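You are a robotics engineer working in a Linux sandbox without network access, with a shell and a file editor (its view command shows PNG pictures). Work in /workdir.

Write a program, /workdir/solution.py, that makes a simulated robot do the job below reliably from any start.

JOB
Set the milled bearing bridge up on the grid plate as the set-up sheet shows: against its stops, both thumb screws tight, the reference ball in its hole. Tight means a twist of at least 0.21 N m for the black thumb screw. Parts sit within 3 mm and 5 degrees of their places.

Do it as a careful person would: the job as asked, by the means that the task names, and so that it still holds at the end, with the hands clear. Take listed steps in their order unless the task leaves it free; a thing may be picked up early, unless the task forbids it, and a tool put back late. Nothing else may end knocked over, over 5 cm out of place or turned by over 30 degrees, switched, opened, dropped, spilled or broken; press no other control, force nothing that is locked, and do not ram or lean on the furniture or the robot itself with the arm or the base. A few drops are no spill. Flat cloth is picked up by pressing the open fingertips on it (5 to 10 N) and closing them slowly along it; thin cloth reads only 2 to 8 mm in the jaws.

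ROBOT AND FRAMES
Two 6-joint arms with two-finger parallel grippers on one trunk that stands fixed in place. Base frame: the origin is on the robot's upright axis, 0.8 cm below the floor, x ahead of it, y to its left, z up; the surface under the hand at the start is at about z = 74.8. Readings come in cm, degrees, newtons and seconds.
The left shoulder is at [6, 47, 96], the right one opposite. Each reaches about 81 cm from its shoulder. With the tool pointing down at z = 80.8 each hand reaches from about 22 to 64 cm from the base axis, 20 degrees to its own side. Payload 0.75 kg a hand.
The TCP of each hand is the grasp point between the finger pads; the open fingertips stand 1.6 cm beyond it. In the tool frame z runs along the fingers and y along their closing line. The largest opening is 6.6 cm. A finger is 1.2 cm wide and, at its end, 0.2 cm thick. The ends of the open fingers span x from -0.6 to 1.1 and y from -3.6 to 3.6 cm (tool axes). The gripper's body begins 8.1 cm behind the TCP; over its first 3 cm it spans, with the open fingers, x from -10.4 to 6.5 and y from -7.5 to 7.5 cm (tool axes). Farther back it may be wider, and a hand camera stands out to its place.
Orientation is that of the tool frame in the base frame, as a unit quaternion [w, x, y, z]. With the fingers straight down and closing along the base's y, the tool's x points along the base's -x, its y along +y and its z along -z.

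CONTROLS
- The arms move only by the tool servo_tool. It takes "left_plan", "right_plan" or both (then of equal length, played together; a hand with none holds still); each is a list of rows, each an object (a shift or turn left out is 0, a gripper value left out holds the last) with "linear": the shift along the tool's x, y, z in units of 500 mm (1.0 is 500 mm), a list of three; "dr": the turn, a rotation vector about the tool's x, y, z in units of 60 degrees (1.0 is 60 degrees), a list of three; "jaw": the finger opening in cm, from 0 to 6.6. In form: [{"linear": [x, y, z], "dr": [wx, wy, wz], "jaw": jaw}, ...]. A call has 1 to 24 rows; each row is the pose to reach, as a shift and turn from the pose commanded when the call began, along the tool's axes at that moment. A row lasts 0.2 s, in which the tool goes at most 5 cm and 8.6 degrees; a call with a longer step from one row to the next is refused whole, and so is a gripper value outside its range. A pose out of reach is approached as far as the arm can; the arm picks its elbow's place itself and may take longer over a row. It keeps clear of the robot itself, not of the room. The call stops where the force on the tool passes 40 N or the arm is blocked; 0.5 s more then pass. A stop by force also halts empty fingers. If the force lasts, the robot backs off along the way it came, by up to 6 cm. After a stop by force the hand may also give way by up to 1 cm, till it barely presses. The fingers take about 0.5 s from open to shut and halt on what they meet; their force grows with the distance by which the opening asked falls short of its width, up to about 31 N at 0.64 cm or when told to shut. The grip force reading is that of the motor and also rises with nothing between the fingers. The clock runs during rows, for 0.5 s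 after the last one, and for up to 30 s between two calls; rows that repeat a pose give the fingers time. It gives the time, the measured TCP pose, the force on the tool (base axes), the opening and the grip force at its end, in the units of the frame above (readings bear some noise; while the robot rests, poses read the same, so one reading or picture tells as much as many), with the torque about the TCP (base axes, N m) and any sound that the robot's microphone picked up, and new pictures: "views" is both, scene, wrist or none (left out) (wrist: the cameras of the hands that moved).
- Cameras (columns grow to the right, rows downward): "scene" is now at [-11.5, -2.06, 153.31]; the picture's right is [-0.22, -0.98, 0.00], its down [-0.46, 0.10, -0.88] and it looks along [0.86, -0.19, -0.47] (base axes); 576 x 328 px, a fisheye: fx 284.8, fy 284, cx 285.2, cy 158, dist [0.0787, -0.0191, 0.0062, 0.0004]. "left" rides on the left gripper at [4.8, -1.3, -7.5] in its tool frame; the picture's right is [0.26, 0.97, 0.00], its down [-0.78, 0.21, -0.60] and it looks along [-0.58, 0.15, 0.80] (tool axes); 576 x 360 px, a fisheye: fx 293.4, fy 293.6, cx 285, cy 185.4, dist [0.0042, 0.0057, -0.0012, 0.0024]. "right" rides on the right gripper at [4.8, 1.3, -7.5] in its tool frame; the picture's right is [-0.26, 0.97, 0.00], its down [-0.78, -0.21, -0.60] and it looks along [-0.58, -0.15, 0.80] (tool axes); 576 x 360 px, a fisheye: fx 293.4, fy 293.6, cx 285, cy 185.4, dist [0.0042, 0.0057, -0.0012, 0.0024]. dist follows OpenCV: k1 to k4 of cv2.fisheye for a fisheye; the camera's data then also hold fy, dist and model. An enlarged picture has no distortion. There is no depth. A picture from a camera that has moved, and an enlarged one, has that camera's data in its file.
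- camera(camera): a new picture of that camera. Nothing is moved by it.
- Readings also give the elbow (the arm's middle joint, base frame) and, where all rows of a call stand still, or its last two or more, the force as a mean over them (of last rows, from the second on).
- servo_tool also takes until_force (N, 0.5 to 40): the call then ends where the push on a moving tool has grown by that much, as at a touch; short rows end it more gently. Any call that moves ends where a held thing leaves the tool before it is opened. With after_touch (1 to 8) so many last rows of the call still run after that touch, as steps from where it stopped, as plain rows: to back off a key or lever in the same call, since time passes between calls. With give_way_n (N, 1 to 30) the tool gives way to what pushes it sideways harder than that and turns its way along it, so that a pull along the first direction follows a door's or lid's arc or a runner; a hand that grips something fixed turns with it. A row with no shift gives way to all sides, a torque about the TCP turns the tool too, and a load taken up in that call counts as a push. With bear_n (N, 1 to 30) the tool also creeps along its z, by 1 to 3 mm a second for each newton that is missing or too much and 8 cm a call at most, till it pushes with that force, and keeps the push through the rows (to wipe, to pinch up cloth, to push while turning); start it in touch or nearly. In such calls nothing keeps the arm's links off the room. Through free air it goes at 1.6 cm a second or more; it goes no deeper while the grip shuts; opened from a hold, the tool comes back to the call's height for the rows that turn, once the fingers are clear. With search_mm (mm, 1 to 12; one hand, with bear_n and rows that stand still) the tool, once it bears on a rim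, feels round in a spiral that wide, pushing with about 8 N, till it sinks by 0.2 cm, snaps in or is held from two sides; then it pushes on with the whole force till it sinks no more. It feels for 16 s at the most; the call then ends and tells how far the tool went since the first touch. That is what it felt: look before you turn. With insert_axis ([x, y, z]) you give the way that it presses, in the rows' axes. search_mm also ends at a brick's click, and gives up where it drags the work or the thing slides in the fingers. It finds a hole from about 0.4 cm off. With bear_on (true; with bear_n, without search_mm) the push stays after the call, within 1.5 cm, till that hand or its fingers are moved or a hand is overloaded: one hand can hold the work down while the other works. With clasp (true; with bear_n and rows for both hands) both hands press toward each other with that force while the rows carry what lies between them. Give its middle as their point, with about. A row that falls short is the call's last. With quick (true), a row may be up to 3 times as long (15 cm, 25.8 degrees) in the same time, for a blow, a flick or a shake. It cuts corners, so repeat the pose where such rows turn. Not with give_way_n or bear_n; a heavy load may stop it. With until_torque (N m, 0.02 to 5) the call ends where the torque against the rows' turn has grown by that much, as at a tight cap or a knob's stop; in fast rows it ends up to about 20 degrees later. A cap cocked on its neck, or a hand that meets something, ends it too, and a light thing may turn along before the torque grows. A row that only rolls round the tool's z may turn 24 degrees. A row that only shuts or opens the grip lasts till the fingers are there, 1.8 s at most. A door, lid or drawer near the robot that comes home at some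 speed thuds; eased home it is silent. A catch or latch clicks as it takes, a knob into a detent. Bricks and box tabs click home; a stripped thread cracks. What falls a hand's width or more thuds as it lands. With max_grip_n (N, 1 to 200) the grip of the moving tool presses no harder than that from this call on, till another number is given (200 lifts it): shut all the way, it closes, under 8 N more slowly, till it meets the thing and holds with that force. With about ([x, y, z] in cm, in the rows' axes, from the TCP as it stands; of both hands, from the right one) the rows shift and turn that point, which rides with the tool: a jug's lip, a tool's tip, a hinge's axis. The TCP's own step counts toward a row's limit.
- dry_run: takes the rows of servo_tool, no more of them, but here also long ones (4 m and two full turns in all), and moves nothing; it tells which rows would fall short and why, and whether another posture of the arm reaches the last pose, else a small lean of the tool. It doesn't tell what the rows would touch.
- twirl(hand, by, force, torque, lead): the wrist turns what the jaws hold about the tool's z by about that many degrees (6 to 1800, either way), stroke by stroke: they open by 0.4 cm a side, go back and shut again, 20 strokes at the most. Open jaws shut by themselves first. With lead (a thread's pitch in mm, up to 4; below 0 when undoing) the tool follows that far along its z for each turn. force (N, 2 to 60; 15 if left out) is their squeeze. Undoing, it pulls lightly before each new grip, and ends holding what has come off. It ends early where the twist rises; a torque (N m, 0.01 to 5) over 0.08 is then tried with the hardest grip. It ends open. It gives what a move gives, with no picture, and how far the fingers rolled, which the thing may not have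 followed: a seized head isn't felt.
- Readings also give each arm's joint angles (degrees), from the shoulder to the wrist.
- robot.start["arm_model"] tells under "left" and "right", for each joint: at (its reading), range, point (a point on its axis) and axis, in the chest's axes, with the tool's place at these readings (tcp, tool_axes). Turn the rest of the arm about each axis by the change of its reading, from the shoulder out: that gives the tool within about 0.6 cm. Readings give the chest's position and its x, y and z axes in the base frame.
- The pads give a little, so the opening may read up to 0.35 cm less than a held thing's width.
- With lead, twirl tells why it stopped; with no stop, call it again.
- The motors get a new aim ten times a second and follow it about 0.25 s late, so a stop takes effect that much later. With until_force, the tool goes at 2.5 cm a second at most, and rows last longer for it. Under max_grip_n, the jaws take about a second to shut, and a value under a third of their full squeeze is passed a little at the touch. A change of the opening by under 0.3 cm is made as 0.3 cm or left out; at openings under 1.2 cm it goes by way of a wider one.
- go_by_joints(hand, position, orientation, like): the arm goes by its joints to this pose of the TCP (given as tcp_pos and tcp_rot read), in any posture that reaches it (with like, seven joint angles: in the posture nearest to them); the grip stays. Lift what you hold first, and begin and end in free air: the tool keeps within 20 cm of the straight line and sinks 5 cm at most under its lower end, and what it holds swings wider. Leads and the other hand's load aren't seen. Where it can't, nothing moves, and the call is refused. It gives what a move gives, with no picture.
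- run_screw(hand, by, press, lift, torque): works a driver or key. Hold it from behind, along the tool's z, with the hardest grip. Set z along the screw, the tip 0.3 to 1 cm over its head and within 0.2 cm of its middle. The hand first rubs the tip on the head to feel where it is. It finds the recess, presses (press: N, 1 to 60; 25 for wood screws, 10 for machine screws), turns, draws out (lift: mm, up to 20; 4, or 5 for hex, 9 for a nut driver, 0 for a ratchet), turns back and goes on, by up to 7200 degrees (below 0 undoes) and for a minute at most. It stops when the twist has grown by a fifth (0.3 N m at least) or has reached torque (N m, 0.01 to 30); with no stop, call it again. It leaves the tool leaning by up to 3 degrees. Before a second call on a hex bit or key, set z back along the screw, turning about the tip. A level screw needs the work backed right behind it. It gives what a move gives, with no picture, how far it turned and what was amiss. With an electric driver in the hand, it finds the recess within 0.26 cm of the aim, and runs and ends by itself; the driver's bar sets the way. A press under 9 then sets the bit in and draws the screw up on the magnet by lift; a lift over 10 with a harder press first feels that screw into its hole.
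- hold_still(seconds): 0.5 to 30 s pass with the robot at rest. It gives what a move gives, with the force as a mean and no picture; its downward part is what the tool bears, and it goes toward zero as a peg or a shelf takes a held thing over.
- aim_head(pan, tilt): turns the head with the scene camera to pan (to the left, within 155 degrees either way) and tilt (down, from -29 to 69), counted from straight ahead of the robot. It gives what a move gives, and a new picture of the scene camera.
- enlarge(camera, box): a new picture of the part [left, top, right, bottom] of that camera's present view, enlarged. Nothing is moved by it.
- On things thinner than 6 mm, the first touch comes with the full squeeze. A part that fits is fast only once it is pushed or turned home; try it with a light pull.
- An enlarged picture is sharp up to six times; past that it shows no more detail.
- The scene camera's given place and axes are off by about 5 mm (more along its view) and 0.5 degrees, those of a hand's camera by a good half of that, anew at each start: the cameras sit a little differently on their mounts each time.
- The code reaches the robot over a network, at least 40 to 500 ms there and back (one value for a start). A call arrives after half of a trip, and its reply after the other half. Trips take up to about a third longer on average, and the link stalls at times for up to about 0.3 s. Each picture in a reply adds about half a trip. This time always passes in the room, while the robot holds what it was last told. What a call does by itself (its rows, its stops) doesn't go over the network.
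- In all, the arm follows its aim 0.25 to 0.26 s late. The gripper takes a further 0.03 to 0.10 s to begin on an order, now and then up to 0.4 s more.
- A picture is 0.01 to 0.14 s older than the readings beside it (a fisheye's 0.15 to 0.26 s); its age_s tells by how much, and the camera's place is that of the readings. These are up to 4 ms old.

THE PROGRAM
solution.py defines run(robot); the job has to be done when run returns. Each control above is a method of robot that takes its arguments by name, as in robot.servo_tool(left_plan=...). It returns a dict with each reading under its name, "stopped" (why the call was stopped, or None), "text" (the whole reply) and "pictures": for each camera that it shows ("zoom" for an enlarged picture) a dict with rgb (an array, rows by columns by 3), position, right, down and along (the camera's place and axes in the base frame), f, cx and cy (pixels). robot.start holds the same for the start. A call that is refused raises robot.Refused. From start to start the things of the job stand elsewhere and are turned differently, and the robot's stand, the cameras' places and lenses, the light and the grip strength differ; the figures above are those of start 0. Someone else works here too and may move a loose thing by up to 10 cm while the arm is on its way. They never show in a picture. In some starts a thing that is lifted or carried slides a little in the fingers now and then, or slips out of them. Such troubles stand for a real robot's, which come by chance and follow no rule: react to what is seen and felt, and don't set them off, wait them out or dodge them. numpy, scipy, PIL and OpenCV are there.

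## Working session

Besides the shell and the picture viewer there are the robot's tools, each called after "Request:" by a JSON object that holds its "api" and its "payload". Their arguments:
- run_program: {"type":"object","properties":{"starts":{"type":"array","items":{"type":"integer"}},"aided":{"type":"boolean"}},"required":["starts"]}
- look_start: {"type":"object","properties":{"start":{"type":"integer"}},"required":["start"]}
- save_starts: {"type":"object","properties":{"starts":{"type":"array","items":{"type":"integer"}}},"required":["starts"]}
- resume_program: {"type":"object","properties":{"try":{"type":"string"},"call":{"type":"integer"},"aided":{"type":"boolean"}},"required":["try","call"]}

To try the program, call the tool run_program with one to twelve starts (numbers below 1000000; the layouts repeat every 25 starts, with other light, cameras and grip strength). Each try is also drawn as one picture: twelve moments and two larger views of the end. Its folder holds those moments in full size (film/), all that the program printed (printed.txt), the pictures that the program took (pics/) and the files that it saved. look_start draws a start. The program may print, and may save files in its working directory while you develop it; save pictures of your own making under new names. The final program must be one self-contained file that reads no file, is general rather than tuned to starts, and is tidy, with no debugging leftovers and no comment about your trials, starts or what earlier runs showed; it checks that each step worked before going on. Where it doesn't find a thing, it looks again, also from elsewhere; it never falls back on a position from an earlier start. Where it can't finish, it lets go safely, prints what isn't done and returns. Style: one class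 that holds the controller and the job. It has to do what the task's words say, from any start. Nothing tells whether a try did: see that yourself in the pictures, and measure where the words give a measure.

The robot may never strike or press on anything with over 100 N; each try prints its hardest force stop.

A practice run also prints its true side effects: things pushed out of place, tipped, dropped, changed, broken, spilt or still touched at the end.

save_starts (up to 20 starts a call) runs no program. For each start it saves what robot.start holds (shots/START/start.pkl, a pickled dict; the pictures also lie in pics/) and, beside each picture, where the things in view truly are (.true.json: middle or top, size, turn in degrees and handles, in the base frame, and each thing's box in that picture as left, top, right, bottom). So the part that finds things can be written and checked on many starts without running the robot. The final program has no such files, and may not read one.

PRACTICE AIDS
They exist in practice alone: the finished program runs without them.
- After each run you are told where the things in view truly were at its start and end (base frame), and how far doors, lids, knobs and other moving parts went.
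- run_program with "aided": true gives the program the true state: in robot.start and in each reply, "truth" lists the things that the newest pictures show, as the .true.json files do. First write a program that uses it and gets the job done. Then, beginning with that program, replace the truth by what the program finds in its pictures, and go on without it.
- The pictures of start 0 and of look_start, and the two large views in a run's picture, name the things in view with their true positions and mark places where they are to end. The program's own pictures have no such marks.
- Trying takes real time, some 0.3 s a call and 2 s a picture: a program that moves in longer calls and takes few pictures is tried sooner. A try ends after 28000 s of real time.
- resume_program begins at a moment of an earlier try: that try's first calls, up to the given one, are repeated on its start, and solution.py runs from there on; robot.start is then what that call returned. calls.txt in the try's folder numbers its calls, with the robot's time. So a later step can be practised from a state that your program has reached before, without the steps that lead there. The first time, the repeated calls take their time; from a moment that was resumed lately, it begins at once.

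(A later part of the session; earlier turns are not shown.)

View /workdir/runs/057_start230/film.png

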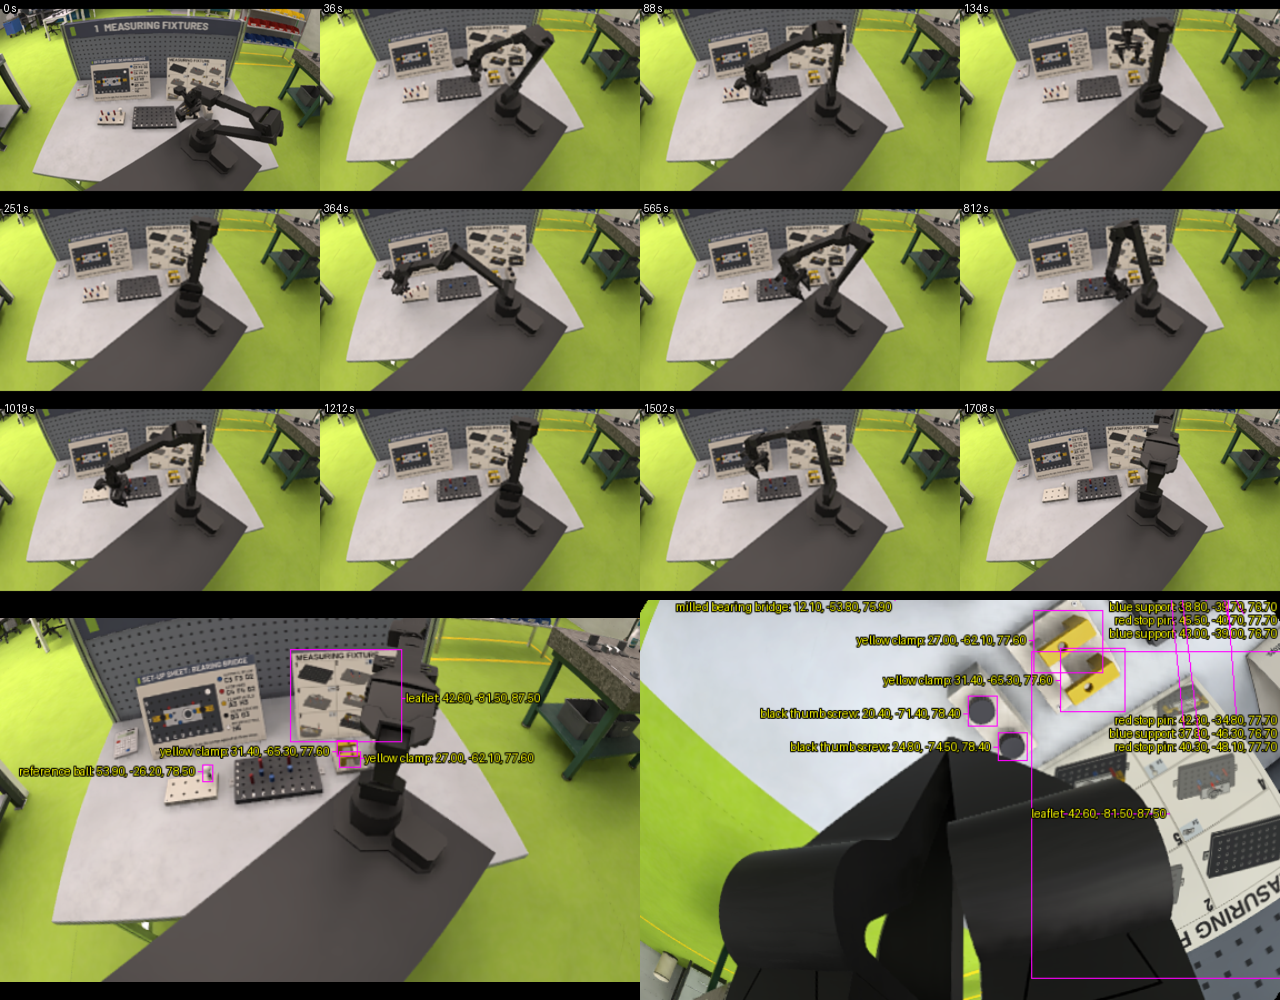

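View /workdir/runs/057_start233/film.png

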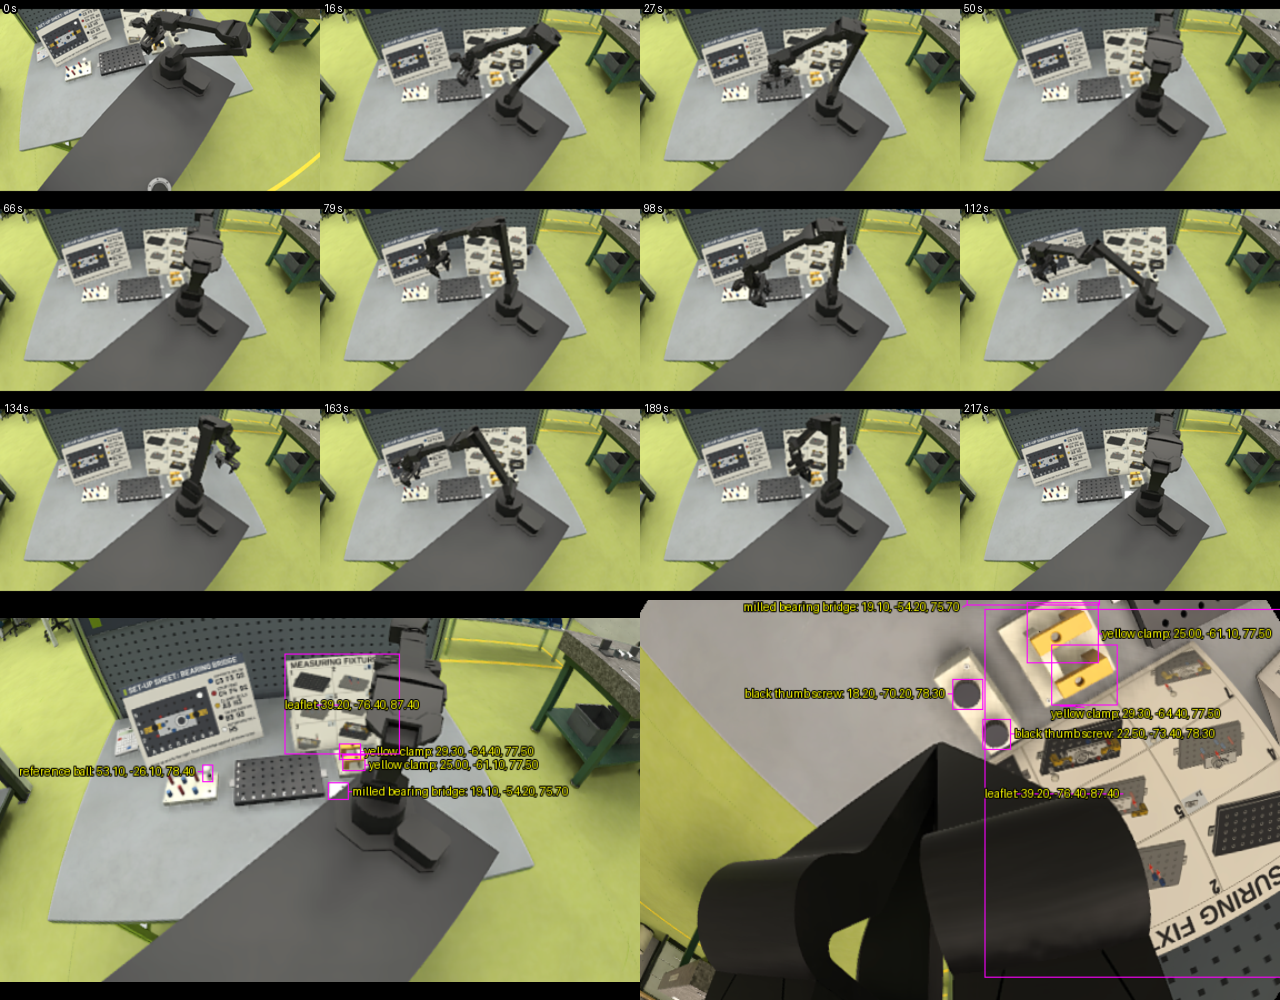

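```bash
cd /workdir && cp solution.py dev/final_057.py && ls runs/057_start233 runs/057_start233/film && tail -12 runs/057_start233/calls.txt | cut -c1-300; ls runs/057_start233/pics | tail; ls dev
```

```text
runs/057_start233:
calls.txt
film
film.png
pics
printed.txt
solution.py

runs/057_start233/film:
00_0s.png
01_16s.png
02_27s.png
03_50s.png
04_66s.png
05_79s.png
06_98s.png
07_112s.png
08_134s.png
09_163s.png
10_189s.png
11_217s.png
67 178.7 s servo_tool
68 179.7 s go_by_joints
69 180.0 s camera
70 188.7 s servo_tool
71 190.0 s servo_tool
72 190.3 s enlarge
73 199.8 s servo_tool
74 205.4 s servo_tool
75 206.6 s servo_tool
76 210.4 s servo_tool
77 215.0 s servo_tool
78 216.8 s go_by_joints
081_zoom.json
081_zoom.png
084_zoom.json
084_zoom.png
086_zoom.json
086_zoom.png
092_right.json
092_right.png
096_zoom.json
096_zoom.png
an1.py
an10.py
an11.py
an12.py
an13.py
an14.py
an2.py
an3.py
an4.py
an5.py
an6.py
an7.py
an8.py
an9.py
brm.py
build.sh
core.py
deck.py
dip.py
dr.py
e1.py
e10.py
e11.py
e12.py
e13.py
e14.py
e15.py
e16.py
e17.py
e18.py
e2.py
e3.py
e4.py
e5.py
e6.py
e7.py
e8.py
e9.py
ed.py
elib.py
ent.py
fin.py
final_031.py
final_057.py
geo0.py
harness.py
held.py
lay.py
lib0.py
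mont.py
pg.py
pk.py
plan.py
sg.py
show.py
sol.py
src
src_old
src_v1
src_v2
src_v3
src_v4
src_v5
src_v6
src_v7
st.py
tow.py
tr.py
tw.py
und.py
viz.py
```

```bash
cd /workdir && wc dev/src/*.py && cat dev/src/70_job.py
```

```text
   14    87   503 dev/src/00_head.py
  170   970  6652 dev/src/10_geom.py
  143   885  7276 dev/src/20_shapes.py
  140   924  7182 dev/src/30_vision.py
  183  1303 10063 dev/src/40_fit.py
   96   809  5279 dev/src/45_grips.py
  177  1077  9473 dev/src/50_control.py
  269  1896 15334 dev/src/60_see.py
  470  3051 25389 dev/src/70_job.py
 1662 11002 87151 total

    # ------------------------------------------------------------ planning

    def rate(self, arm, part, tools, balls):
        """What each pose of the tool costs: more near a joint's limit or an obstacle, and infinity beyond.

        A wrist that is rolled farther than while the arm was learnt costs too, as the hand is then less true.
        """
        q = self.joints(arm, tools)
        ease = np.minimum(comfort(q), comfort(self.joints(arm, raised(tools, 5))))
        room, reached = np.zeros(ease.shape), ease > STRAIN
        balls = np.broadcast_to(balls, ease.shape + balls.shape[-2:])
        room[reached] = clearance(self.bodies(part) + self.fences, tools[reached], balls[reached])
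        effort = np.where(ease > 0, (1 - ease / 14).clip(0), 7 - ease) + (np.abs(q[..., 5]) - 45).clip(0) / 80
        return np.where(room > 0.05, effort + (1.6 - 4 * room).clip(0), np.inf)

    def bench_places(self, part):
        spots = [spot for spot in np.array(list(product((-20, 0, 20), (-16,), (0,))))
                 if all(length((other.pose[:3, 3] - spot)[:2]) > 12 for other in self.parts
                        if other.pose is not None and other is not part)]
        return [frame(spot) @ pose for spot in spots for pose in rests(part.kind, BENCH, 30)]

    def spare_holes(self, part):
        """Where a part can be plugged in for a while: in the plate's first row, or in an emptied hole of its rack."""
        if part.kind not in PLUGGED:
            return []
        poses = np.array([frame(hole + [0, 0, PLUGGED[part.kind]], rot("z", yaw)) for name, hole in HOLES.items()
                          if name[1] == "1" for yaw in range(0, 1 if part.kind in ROUND else 360, 15)]
                         + [other.home for other in self.parts if other.home is not None
                            and other.kind in RACKED and part.kind in RACKED])
        others = self.bodies(part)[len(self.fixed):]
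        return list(poses[distance_to(others, at(poses, part.shape.skin)).min(1) > 0.4])

    def route(self, part):
        """The first leg of the easiest way to the part's goal, with the whole way's cost (infinite if there is none).

        Where no hand can take it there at once, or the present hold keeps failing, it is set down on the way
        and taken again. A clamp may be left swung aside over the bridge, as its screw then pulls it into line.
        """
        def rated(pose, arms, grips):
            tools = alike(part.kind, pose)[:, None] @ np.array([grip.pose for grip in grips])
            balls = np.array([grip.balls for grip in grips])
            return np.concatenate([self.rate(arm, part, tools, balls).min(0) for arm in arms])

        swings = [0, -15, 15, -25, 25, -35, 35] if part.kind == "clamp" else [0]
        carriers = [arm for arm in self.arms if arm.load is part]
        ways = self.hands(), part.grips
        first = (carriers, [grip_at(inverse(part.in_hand), carriers[0].gap, 0)]) if carriers else ways
        effort = np.array([3 + grip.cost for _, grip in product(*ways)])
        start = 0 if carriers else rated(part.pose, *ways) + effort
        stations, costs, legs = [], [], []
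        for more, enough in ((lambda _: part.goal @ frame(R=rot("z", swings)), 8),
                             (self.spare_holes, 22), (self.bench_places, np.inf)):
            for pose in more(part):
                stations.append(pose)
                costs.append(rated(pose, *ways))
                setbacks = sum(np.allclose(pose, place) for place in part.tried)
                legs.append(rated(pose, *first) + 3 * setbacks if carriers else costs[-1])
            to_go = np.full(len(stations), np.inf)
            to_go[:len(swings)] = [5 + abs(swing) / 10 if swing else 0 for swing in swings]
            for _ in range(3):
                to_go = np.minimum(to_go, (costs + effort + (costs + to_go[:, None]).min(0)).min(1))
            total = start + np.array(legs) + to_go[:, None]
            if total.min() < enough:
                break
        station, way = np.unravel_index(total.argmin(), total.shape)
        arm, grip = list(product(*first))[way]
        return Record(cost=total.min(), part=part, arm=arm, grip=part.grip if carriers else grip, place=stations[station])

    def pinch(self, part):
        """Any arm and grip at all that can lift a part from where it has fallen; None if there are none."""
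        turns = np.array([pointing(heading, tilt) @ rot("z", roll) for heading, tilt, roll
                          in product(range(0, 360, 15), (10, 28, 42, 54), range(-80, 81, 20))])
        choices = []
        for arm, piece, along, reach in product(self.hands(), part.shape.solids, (0, -0.4, 0.4), (0.25, 0.8)):
            size, widths = np.ptp(piece.corners, axis=0), np.ptp(turns[:, :, 1] @ at(part.pose, piece.corners).T, axis=1)
            point = piece.middle + along * size * (size == size.max())
            tools = frame(at(part.pose, point), turns) @ frame([0, 0, reach] - TIPS)
            for k in np.flatnonzero((widths < widths.min() + 0.5) & (comfort(self.joints(arm, tools)) > STRAIN)):
                skew = widths[k] - widths.min()
                grip = grip_at(inverse(part.pose) @ tools[k], widths.min(), 2 * skew + 5 * abs(along) - reach, skew + 0.6)
                if clearance([part], tools[k], grip.balls) > 0.1:
                    choices.append((self.rate(arm, part, tools[[k]], grip.balls)[0] + grip.cost, arm, grip))
        cost, *choice = min(choices, key=lambda entry: entry[0], default=[np.inf])
        return choice if cost < np.inf else None

    def stance(self, arm, part, pose, grip, balls):
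        """Of the part's poses that are alike, the one that the hand holds most easily with this grip."""
        poses = alike(part.kind, pose)
        tools = poses @ grip
        twist = np.abs(self.joints(arm, tools)[:, [3, 5]]).sum(1)
        return poses[np.argmin(np.minimum(self.rate(arm, part, tools, balls), 9) + twist / 300)]

    def stroke(self, part):
        """The arm and grip that turn a screw farthest at one go, and the headings that they pass, clockwise."""
        choices = []
        for arm, grip in product(self.hands(), [grip for grip in grips_for(part.kind) if grip.cost < 1.9]):
            headings = bearing(part.goal[:3, 3] - arm.root[:3, 3]) + np.arange(70, -71, -7)
            cost = self.rate(arm, part, part.goal @ frame(R=rot("z", headings)) @ grip.pose, grip.balls)
            choices += [(cost[first:first + count].max() + grip.cost + 25 / count, arm, grip, headings[first:first + count])
                        for count in range(3, 12) for first in range(len(headings) - count + 1)]
        cost, *choice = min(choices, key=lambda entry: entry[0] + abs(entry[3].mean() - bearing(-entry[1].root[:3, 3])) / 500)
        if cost == np.inf:
            raise RuntimeError("no hand can turn the screw")
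        return choice

    def haul(self, arm, pose, edge):
        """The tool's poses that drag the slab by a corner from under this edge to open bench; None if there are none.

        Where the fingertips only just get onto the corner, they draw it out a little, to get on better next time.
        """
        deck, balls = [body(DECK, arm.root @ frame(-arm.shoulder))], hand_balls(0)
        headings = bearing(edge[:3, 0]) + np.arange(-70, 71, 5)
        ways = rot("z", headings)[:, None, :, 0] * np.arange(2, 25, 2)[:, None]
        room = distance_to([self.fixed[0], *self.fixed[2:]], ways[:, :, None] + at(pose, SLAB.skin), 1.5).min(2)
        ends = pose[:3, 3] + ways
        merit = (distance_to(deck, ends + 5 * UP, 7.5) + 4 * np.minimum.accumulate(room, 1)
                 - (length(ways) + length(ends)) / 15)
        way = ways.reshape(-1, 3)[merit.argmax()]
        corner = SLAB.corners[np.argmax(at(pose, SLAB.corners) @ (edge[:3, 0] + UP))]
        turns = np.array([pointing(heading, tilt) for heading in headings for tilt in range(-42, -19, 2)])
        for inset, share in [(1.4, 1), (1.1, 1)] + [(inset, 0.3) for inset in np.arange(1.4, 0.15, -0.1)]:
            points = at(pose, corner - inset * np.sign(corner) * [1, 1, 0]) + np.linspace(0, share * way, 9)
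            tools = frame(points, turns[:, None]) @ frame(-HEEL)
            q = self.joints(arm, tools)
            aims = arm.root @ forward(q - trailing(weight_torques(q), 0))
            spare = np.min([comfort(q) / 20, clearance(self.bodies(None) + self.fences[:1], tools, balls) - 0.6,
                            clearance(deck, aims, balls) - 0.1, clearance(deck, tools, balls)], (0, 2))
            if spare.max() > 0:
                return Record(start=tools[spare.argmax(), 0], end=tools[spare.argmax(), -1], whole=share == 1)
        return None

    # ------------------------------------------------------------ handling the parts

    def straddle(self, arm, part, grip):
        """Brings the open fingers down round a part, after a close look at it."""
        T, arm.wide = part.pose @ grip.pose, grip.opening
        above = max(at(part.pose, part.shape.corners)[:, 2].max() - at(T, grip.balls[:, :3])[:, 2].min(), 0)
        self.travel(arm, raised(T, above + 1.5), arm.wide)
        self.spot(arm, part, 0.35)
        T = part.pose @ grip.pose
        self.settle(arm, raised(T, above + 0.35), TIPS, 0.06 if arm.wide == OPEN else 0.25)
        self.sink(arm, T[2, 3], short=np.clip(above / 2, 0.3, 0.5))

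    def take(self, arm, part, grip):
        """Grips the part and lifts it out. One that leans in its hole is set upright first, as it would jam."""
        arm.fix, part.grip, part.tried = np.eye(4), grip, []
        part.pose = self.stance(arm, part, part.pose, grip.pose, grip.balls)
        self.straddle(arm, part, grip)
        self.jaws(arm, 0)
        pose, part.pose, T = part.pose, None, self.tool(arm)
        if abs(arm.gap + 0.15 - grip.width) > 0.4:
            raise RuntimeError(f"the fingers closed to {arm.gap:.1f} cm on the {part.kind}")
        arm.load, part.in_hand = part, inverse(T) @ pose
        if 4 < lean(pose) < 33:
            foot = at(pose, -0.8 * UP)
            T = nudge(np.r_[foot, lean(pose) * unit(np.cross(pose[:3, 2], UP))]) @ frame(-foot) @ T
        try:
            self.glide(arm, T, raised(T, 1.5 - part.shape.corners[:, 2].min()), pace=0.4)
        except RuntimeError:
            arm.load = None
            raise

    def release(self, arm, pose):
        """Opens the fingers and lifts them off the part, which stays at that pose."""
        part, arm.load = arm.load, None
        part.pose = pose
        self.jaws(arm, arm.wide)
        self.glide(arm, raised(self.tool(arm), 3.0))

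    def carry(self, arm, part, place, offset):
        """Carries the held part to that offset from the place and measures how it sits in the fingers.

        Gives the tool's pose for the part at the place.
        """
        place = self.stance(arm, part, place, inverse(part.in_hand), hand_balls(arm.wide))
        T = frame(offset) @ place @ inverse(part.in_hand)
        behind = 4.5 * unit(T[:3, 2] * [1, 1, 0]) if part.kind == "screw" else np.zeros(3)
        self.travel(arm, frame(-behind) @ T)
        if arm.gap < 0.6:
            raise RuntimeError(f"the {part.kind} has left the fingers")
        self.check_grid(arm)
        self.spot_in_hand(arm, part)
        T = place @ inverse(part.in_hand)
        if comfort(self.joints(arm, T)) < 2 * STRAIN or clearance(self.bodies(part), T, hand_balls(arm.gap)) < -0.2:
            raise RuntimeError(f"the {part.kind} has slid too far in the fingers")
        return T

    def enter(self, arm, T):
        """Dips the held part's tip into the hole whose rim it meets when the tool is at T."""
        tip, q = at(arm.load.in_hand, arm.load.shape.corners[:, 2].min() * UP), self.joints(arm, T)
        way = at(self.tool(arm, q + SHOULDER), tip) - at(self.tool(arm, q), tip)
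        ahead, across = 0.16 * np.cross(T[:3, 1], UP), 0.16 * T[:3, 1]

        def depth():
            return at(T, tip)[2] - at(self.tool(arm), tip)[2]

        for aside in (0, -ahead, across, -across, ahead):
            self.settle(arm, frame(0.5 * way / way[2] - 0.1 * UP + aside) @ T, tip, 0.1, way=way)
            for wanted in (0.55, 0.85):
                self.dip(arm, (depth() - wanted) / way[2])
                if arm.wrench[2] > 4.5:
                    break
                if depth() >= 0.3:
                    return
        raise RuntimeError(f"the {arm.load.kind} did not enter its hole")

    def put(self, arm, part, place):
        """Brings the held part to the place, sets it in and looks whether it is there."""
        part.tried.append(place)
        final = np.allclose(place, part.goal)
        if final and part.kind == "bridge":
            T = self.carry(arm, part, place, [0.4, -0.4, 3.4])
            self.settle(arm, frame([0.4, -0.4, 2.35]) @ T, part.in_hand[:3, 3], 0.15)
            self.sink(arm, T[2, 3] + 0.5)
            self.lay_against_stops(arm, part)
        elif final and part.kind == "screw":
            place = raised(place, THREAD)
            self.lead_through(arm, self.carry(arm, part, place, 6.2 * UP), self.clamp_of(part))
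        elif part.kind in PLUGGED and lean(place) < 1:
            depth = -part.shape.corners[:, 2].min() - PLUGGED[part.kind]
            T = self.carry(arm, part, place, (depth + 1.4) * UP)
            self.enter(arm, raised(T, depth))
            if part.kind not in RACKED:         # the others slide home by their own weight, where a push may jam them
                self.sink(arm, T[2, 3] - 0.1, 3)
        else:
            self.sink(arm, self.carry(arm, part, place, 1.8 * UP)[2, 3] - 0.1, 1)
        self.release(arm, place)
        self.spot(arm, part, 0.12)
        if final and part.kind == "bridge":
            self.review(part)

    def lay_down(self, arm):
        """Lays the held part on the bench as it sits in the fingers. It has to be looked for afterwards."""
        part, balls = arm.load, hand_balls(arm.wide)
        tools = np.array([frame(place[:3, 3], pointing(heading, tilt)) for place in self.bench_places(part)[::4]
                          for heading in range(0, 360, 20) for tilt in range(-30, 51, 10)])
        tools[:, 2, 3] += BENCH - at(tools @ part.in_hand, part.shape.corners)[..., 2].min(1)
        T = tools[np.argmin(self.rate(arm, part, tools, balls) + at(tools @ part.in_hand, [part.shape.middle])[:, 0, 2])]
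        self.travel(arm, raised(T, 2))
        self.sink(arm, T[2, 3], short=2)
        part.last = T @ part.in_hand
        self.release(arm, None)

    def drag(self, arm, start, end):
        """Presses the shut fingertips on the slab and draws them from start to end. Tells whether they stayed on it."""
        back = -unit(start[:3, 2] * [1, 1, 0])
        self.travel(arm, frame(3 * back + 7 * UP) @ start, 0)
        self.glide(arm, frame(2.5 * back + UP) @ start, raised(start, 0.1), pace=0.4)
        path = self.line(arm, start, end, pace=0.3)
        self.play(arm, [(aim, 0) for aim in self.aims(arm, path)[1:] + yielding(path, -13 * UP)])
        stayed = self.tool(arm)[2, 3] > end[2, 3] - 0.35
        self.glide(arm, frame(back + 2 * UP) @ end)
        return stayed

    def uncover(self, part):
        """Drags the bridge from under the robot's deck if the fingertips can get at it. Tells whether it came out."""
        part.pose = None
        for arm, edge in [(arm, edge) for arm in self.hands() for edge in self.deck_edges(arm)]:
            arm.fix = np.eye(4)
            for _ in range(3):
                pose = self.peek(arm, edge)
                haul = pose is not None and self.haul(arm, pose, edge)
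                if not haul:
                    break
                part.last = haul.end @ inverse(haul.start) @ pose
                if self.drag(arm, haul.start, haul.end) and haul.whole:
                    return True
                edge = edge @ frame([0, at(inverse(edge), haul.start[:3, 3])[1], 0])
        return False

    def lay_against_stops(self, arm, part):
        """Lays the held bridge on its supports so that it just leans on the pins, which a firm push would tilt."""
        goal = frame(0.7 * np.mean(self.drifts[-2:], 0)) @ part.goal if self.drifts else part.goal
        T = frame([-0.03, 0.04, 0]) @ goal @ inverse(part.in_hand)
        for attempt in range(8):
            self.settle(arm, raised(T, 0.3), part.in_hand[:3, 3], 0.08, 0.5)
            self.sink(arm, T[2, 3], 2)
            if np.abs(stop_gaps(goal, self.tool(arm) @ part.in_hand) + 0.03).max() < 0.07 + 0.01 * attempt:
                return

    def clamp_of(self, screw):
        return min((part for part in self.parts if part.kind == "clamp"),
                   key=lambda part: length(part.goal[:3, 3] - screw.goal[:3, 3]))

    def lead_through(self, arm, T, clamp):
        """Leads the held screw through its clamp, and on to the tool's pose T at the start of the thread."""
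        seen = self.look_at(arm, clamp, clamp.pose, [0.12, 0.12, 0.15, 1.5, 1.5, 3], pivot_of(clamp))
        clamp.pose = clamp.pose if seen is None else seen
        aside = at(clamp.pose, [3, 0, 4.2]) - at(clamp.goal, [3, 0, 4.2])
        self.enter(arm, frame(aside + 4.2 * UP) @ T)
        self.sink(arm, T[2, 3] + 2.9)
        self.glide(arm, raised(T, 2.2), raised(T, 1.5), pace=0.3)
        clamp.pose = clamp.goal
        self.sink(arm, T[2, 3] - 0.1, 2)

    def tighten(self, part):
        """Runs a thumb screw down till it withstands the twist, then pulls it up and tries it twice more.

        Tells whether it took the thread at all.
        """
        arm, grip, headings = self.stroke(part)
        part.pose = frame(part.pose[:3, 3], rot("z", headings[0]))
        self.straddle(arm, part, grip)
        height, advance = part.pose[2, 3], PITCH * np.ptp(headings) / 360

        def arc(heading, jaw, push=0):
            swing = wrap(heading - bearing((self.tool(arm) @ inverse(grip.pose))[:3, 0]))
            turns = rot("z", np.linspace(heading - swing, heading, int(abs(swing) / 7.2) + 2)[1:])
            path = self.joints(arm, frame([*part.goal[:2, 3], height], turns) @ grip.pose)
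            return [(aim, jaw) for aim in aims_along(arm.q, path)[1:] + yielding(path, -push * UP)]

        limits, felt = [TWIST, 2 * TWIST, 2 * TWIST] * 2 + [TWIST], [0]
        for count in range(int(1.6 * THREAD / advance) + len(limits)):
            self.play(arm, [(arm.aim, 0)])
            # The twist swells and ebbs while the pads slip over the knurl, so it is then read at every step.
            stepwise = limits[0] == TWIST and max(felt[-3:]) > TWIST / 2
            for heading in headings[1:] if stepwise else headings[-1:]:
                stopped = self.play(arm, arc(heading, 0, 2 * (count < 3)), until_torque=limits[0])
                part.twists.append(arm.wrench[5])
                friction = min(np.median(part.twists[:15]), 0.12)
                felt.append(limits[0] if stopped else part.twists[-1] - friction)
                if felt[-1] >= TWIST:
                    break
            if stopped:
                self.jaws(arm, arm.wide)
                self.steady(arm)
            if felt[-1] >= TWIST or limits[0] > TWIST:
                limits.pop(0)
            if not limits:
                break
            height = max(height - advance, part.goal[2, 3])
            self.play(arm, [(arm.aim, arm.wide)] + arc(headings[0], arm.wide))
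        arm.load = part
        self.release(arm, frame([*part.goal[:2, 3], height]))
        self.spot(arm, part, 0.12)
        proud = part.pose[2, 3] > part.goal[2, 3] + 0.3
        if proud != bool(limits):
            raise RuntimeError("the screw did not come tight on its clamp")
        return not proud

    def recover(self, tries=4):
        """Brings the hands clear after a setback. What is still held stays in the fingers, unless it is stuck."""
        try:
            for arm in self.arms:
                if arm.load and (arm.gap < 0.6 or tries < 3):
                    arm.load.last, arm.load = self.tool(arm), None
                if not arm.parked:
                    if not arm.load:
                        self.jaws(arm, arm.wide)
                    self.rise(arm)
                    self.steady(arm)
        except RuntimeError:
            if tries == 1:
                raise
            self.recover(tries - 1)

    # ------------------------------------------------------------ the job

    def in_place(self, part):
        off = inverse(part.goal) @ part.pose
        if part.kind == "bridge":
            slack = np.interp(len(self.drifts), (3, 10), (0.17, 0.27))
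            return np.abs(stop_gaps(part.goal, part.pose) + 0.03).max() < slack and abs(off[2, 3]) < 0.25 and lean(off) < 2.5
        rise = THREAD + 0.3 if part.kind == "screw" else 0.3
        return (length(off[:2, 3]) < 0.4 and -0.4 < off[2, 3] < rise and lean(off) < 5
                and (part.kind in ROUND or abs(bearing(off[:3, 0])) < 42))

    def advance(self, spare):
        """Takes one of these like parts a leg nearer to their goal, one that has left its holder first.

        One that has no way there, or keeps failing as it is held, is laid on the open bench.
        Tells whether anything could be done.
        """
        held = [arm.load for arm in self.arms if arm.load]
        known = [part for part in spare if part.pose is not None]
        strays = [part for part in known if part.pose is not part.home]
        # The sheets can only stand behind whatever is seen lying on the bench.
        self.fences[0].pose[1, 3] = max([BACK] + [at(part.pose, part.shape.corners)[:, 1].max() + 1.5 for part in strays])
        for parts in [held] if held else [strays, known]:
            leg = min(map(self.route, parts), key=lambda leg: leg.cost, default=None)
            if leg and leg.cost < np.inf and not (held and len(leg.part.tried) > 4):
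                cost = leg.grip.cost
                leg.grip.cost += 0.7 + 0.4 * cost       # stays if the leg fails, so that another grip is tried next
                if not held:
                    self.take(leg.arm, leg.part, leg.grip)
                self.put(leg.arm, leg.part, leg.place)
                leg.grip.cost = cost
                return True
        if held:
            self.lay_down(leg.arm)
            return True
        for part in strays:
            choice = self.pinch(part)
            if choice:
                self.take(choice[0], part, choice[1])
                self.lay_down(choice[0])
                return True
            part.last, part.pose = part.pose, None
        return spare[0].kind == "bridge" and self.uncover(spare[0])

    def step(self, kind, goal):
        """Does one step of the sheet, and goes on trying till a part of that kind is seen at the goal."""
        spare = [part for part in self.parts if part.kind == kind and not part.done]
        for part in spare:
            part.goal = goal
        dead_ends, problem = 0, f"the {kind} does not stay in its place"
        for _ in range(24):
            try:
                missing = [part for part in spare if part.pose is None]
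                if missing and not any(arm.load for arm in self.arms):
                    self.find(missing)
                for part in spare:
                    if part.pose is not None and self.in_place(part) and (kind != "screw" or self.tighten(part)):
                        part.done = True
                        return
                dead_ends += not self.advance(spare)
            except RuntimeError as trouble:
                problem = trouble
                self.recover()
            if dead_ends > 2:
                raise RuntimeError(f"no {kind} was found that a hand can bring to its place")
        raise RuntimeError(problem)

    def prepare(self):
        """Finds the plate and the parts, and learns the arms."""
        self.find_plate()
        for arm in self.arms:
            self.learn_arm(arm)
        if not self.hands():
            raise RuntimeError("neither hand's camera found the plate")
        self.find(self.parts)
        for part in self.parts:
            part.home = part.pose
        for kinds in (RACKED, ("clamp",), ("screw",)):
            poses = [part.pose for part in self.parts if part.kind in kinds and part.pose is not None]
            self.fixed += [holder(kinds[0], poses)] if poses else []
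        for part in self.parts:
            if part.kind == "bridge" and part.pose is None and self.uncover(part):
                self.find([part])

    def withdraw(self):
        """Lays down what is still held and takes both hands clear."""
        for arm in self.arms:
            if arm.load:
                self.lay_down(arm)
        for arm in self.arms:
            self.park(arm)

    def run(self):
        steps = list(SHEET)
        try:
            self.prepare()
            for kind, _, goal in SHEET:
                self.step(kind, goal)
                steps.pop(0)
        except RuntimeError as trouble:
            print(f"Stopped: {trouble}.")
        try:
            self.withdraw()
        except RuntimeError as trouble:
            print(f"The hands are not clear: {trouble}.")
        for kind, where, _ in steps:
            print(f"Not done: the {kind} at {where}.")
        if not steps:
            print("The bridge is set up as the sheet shows.")


def run(robot):
    SetUp(robot).run()
```

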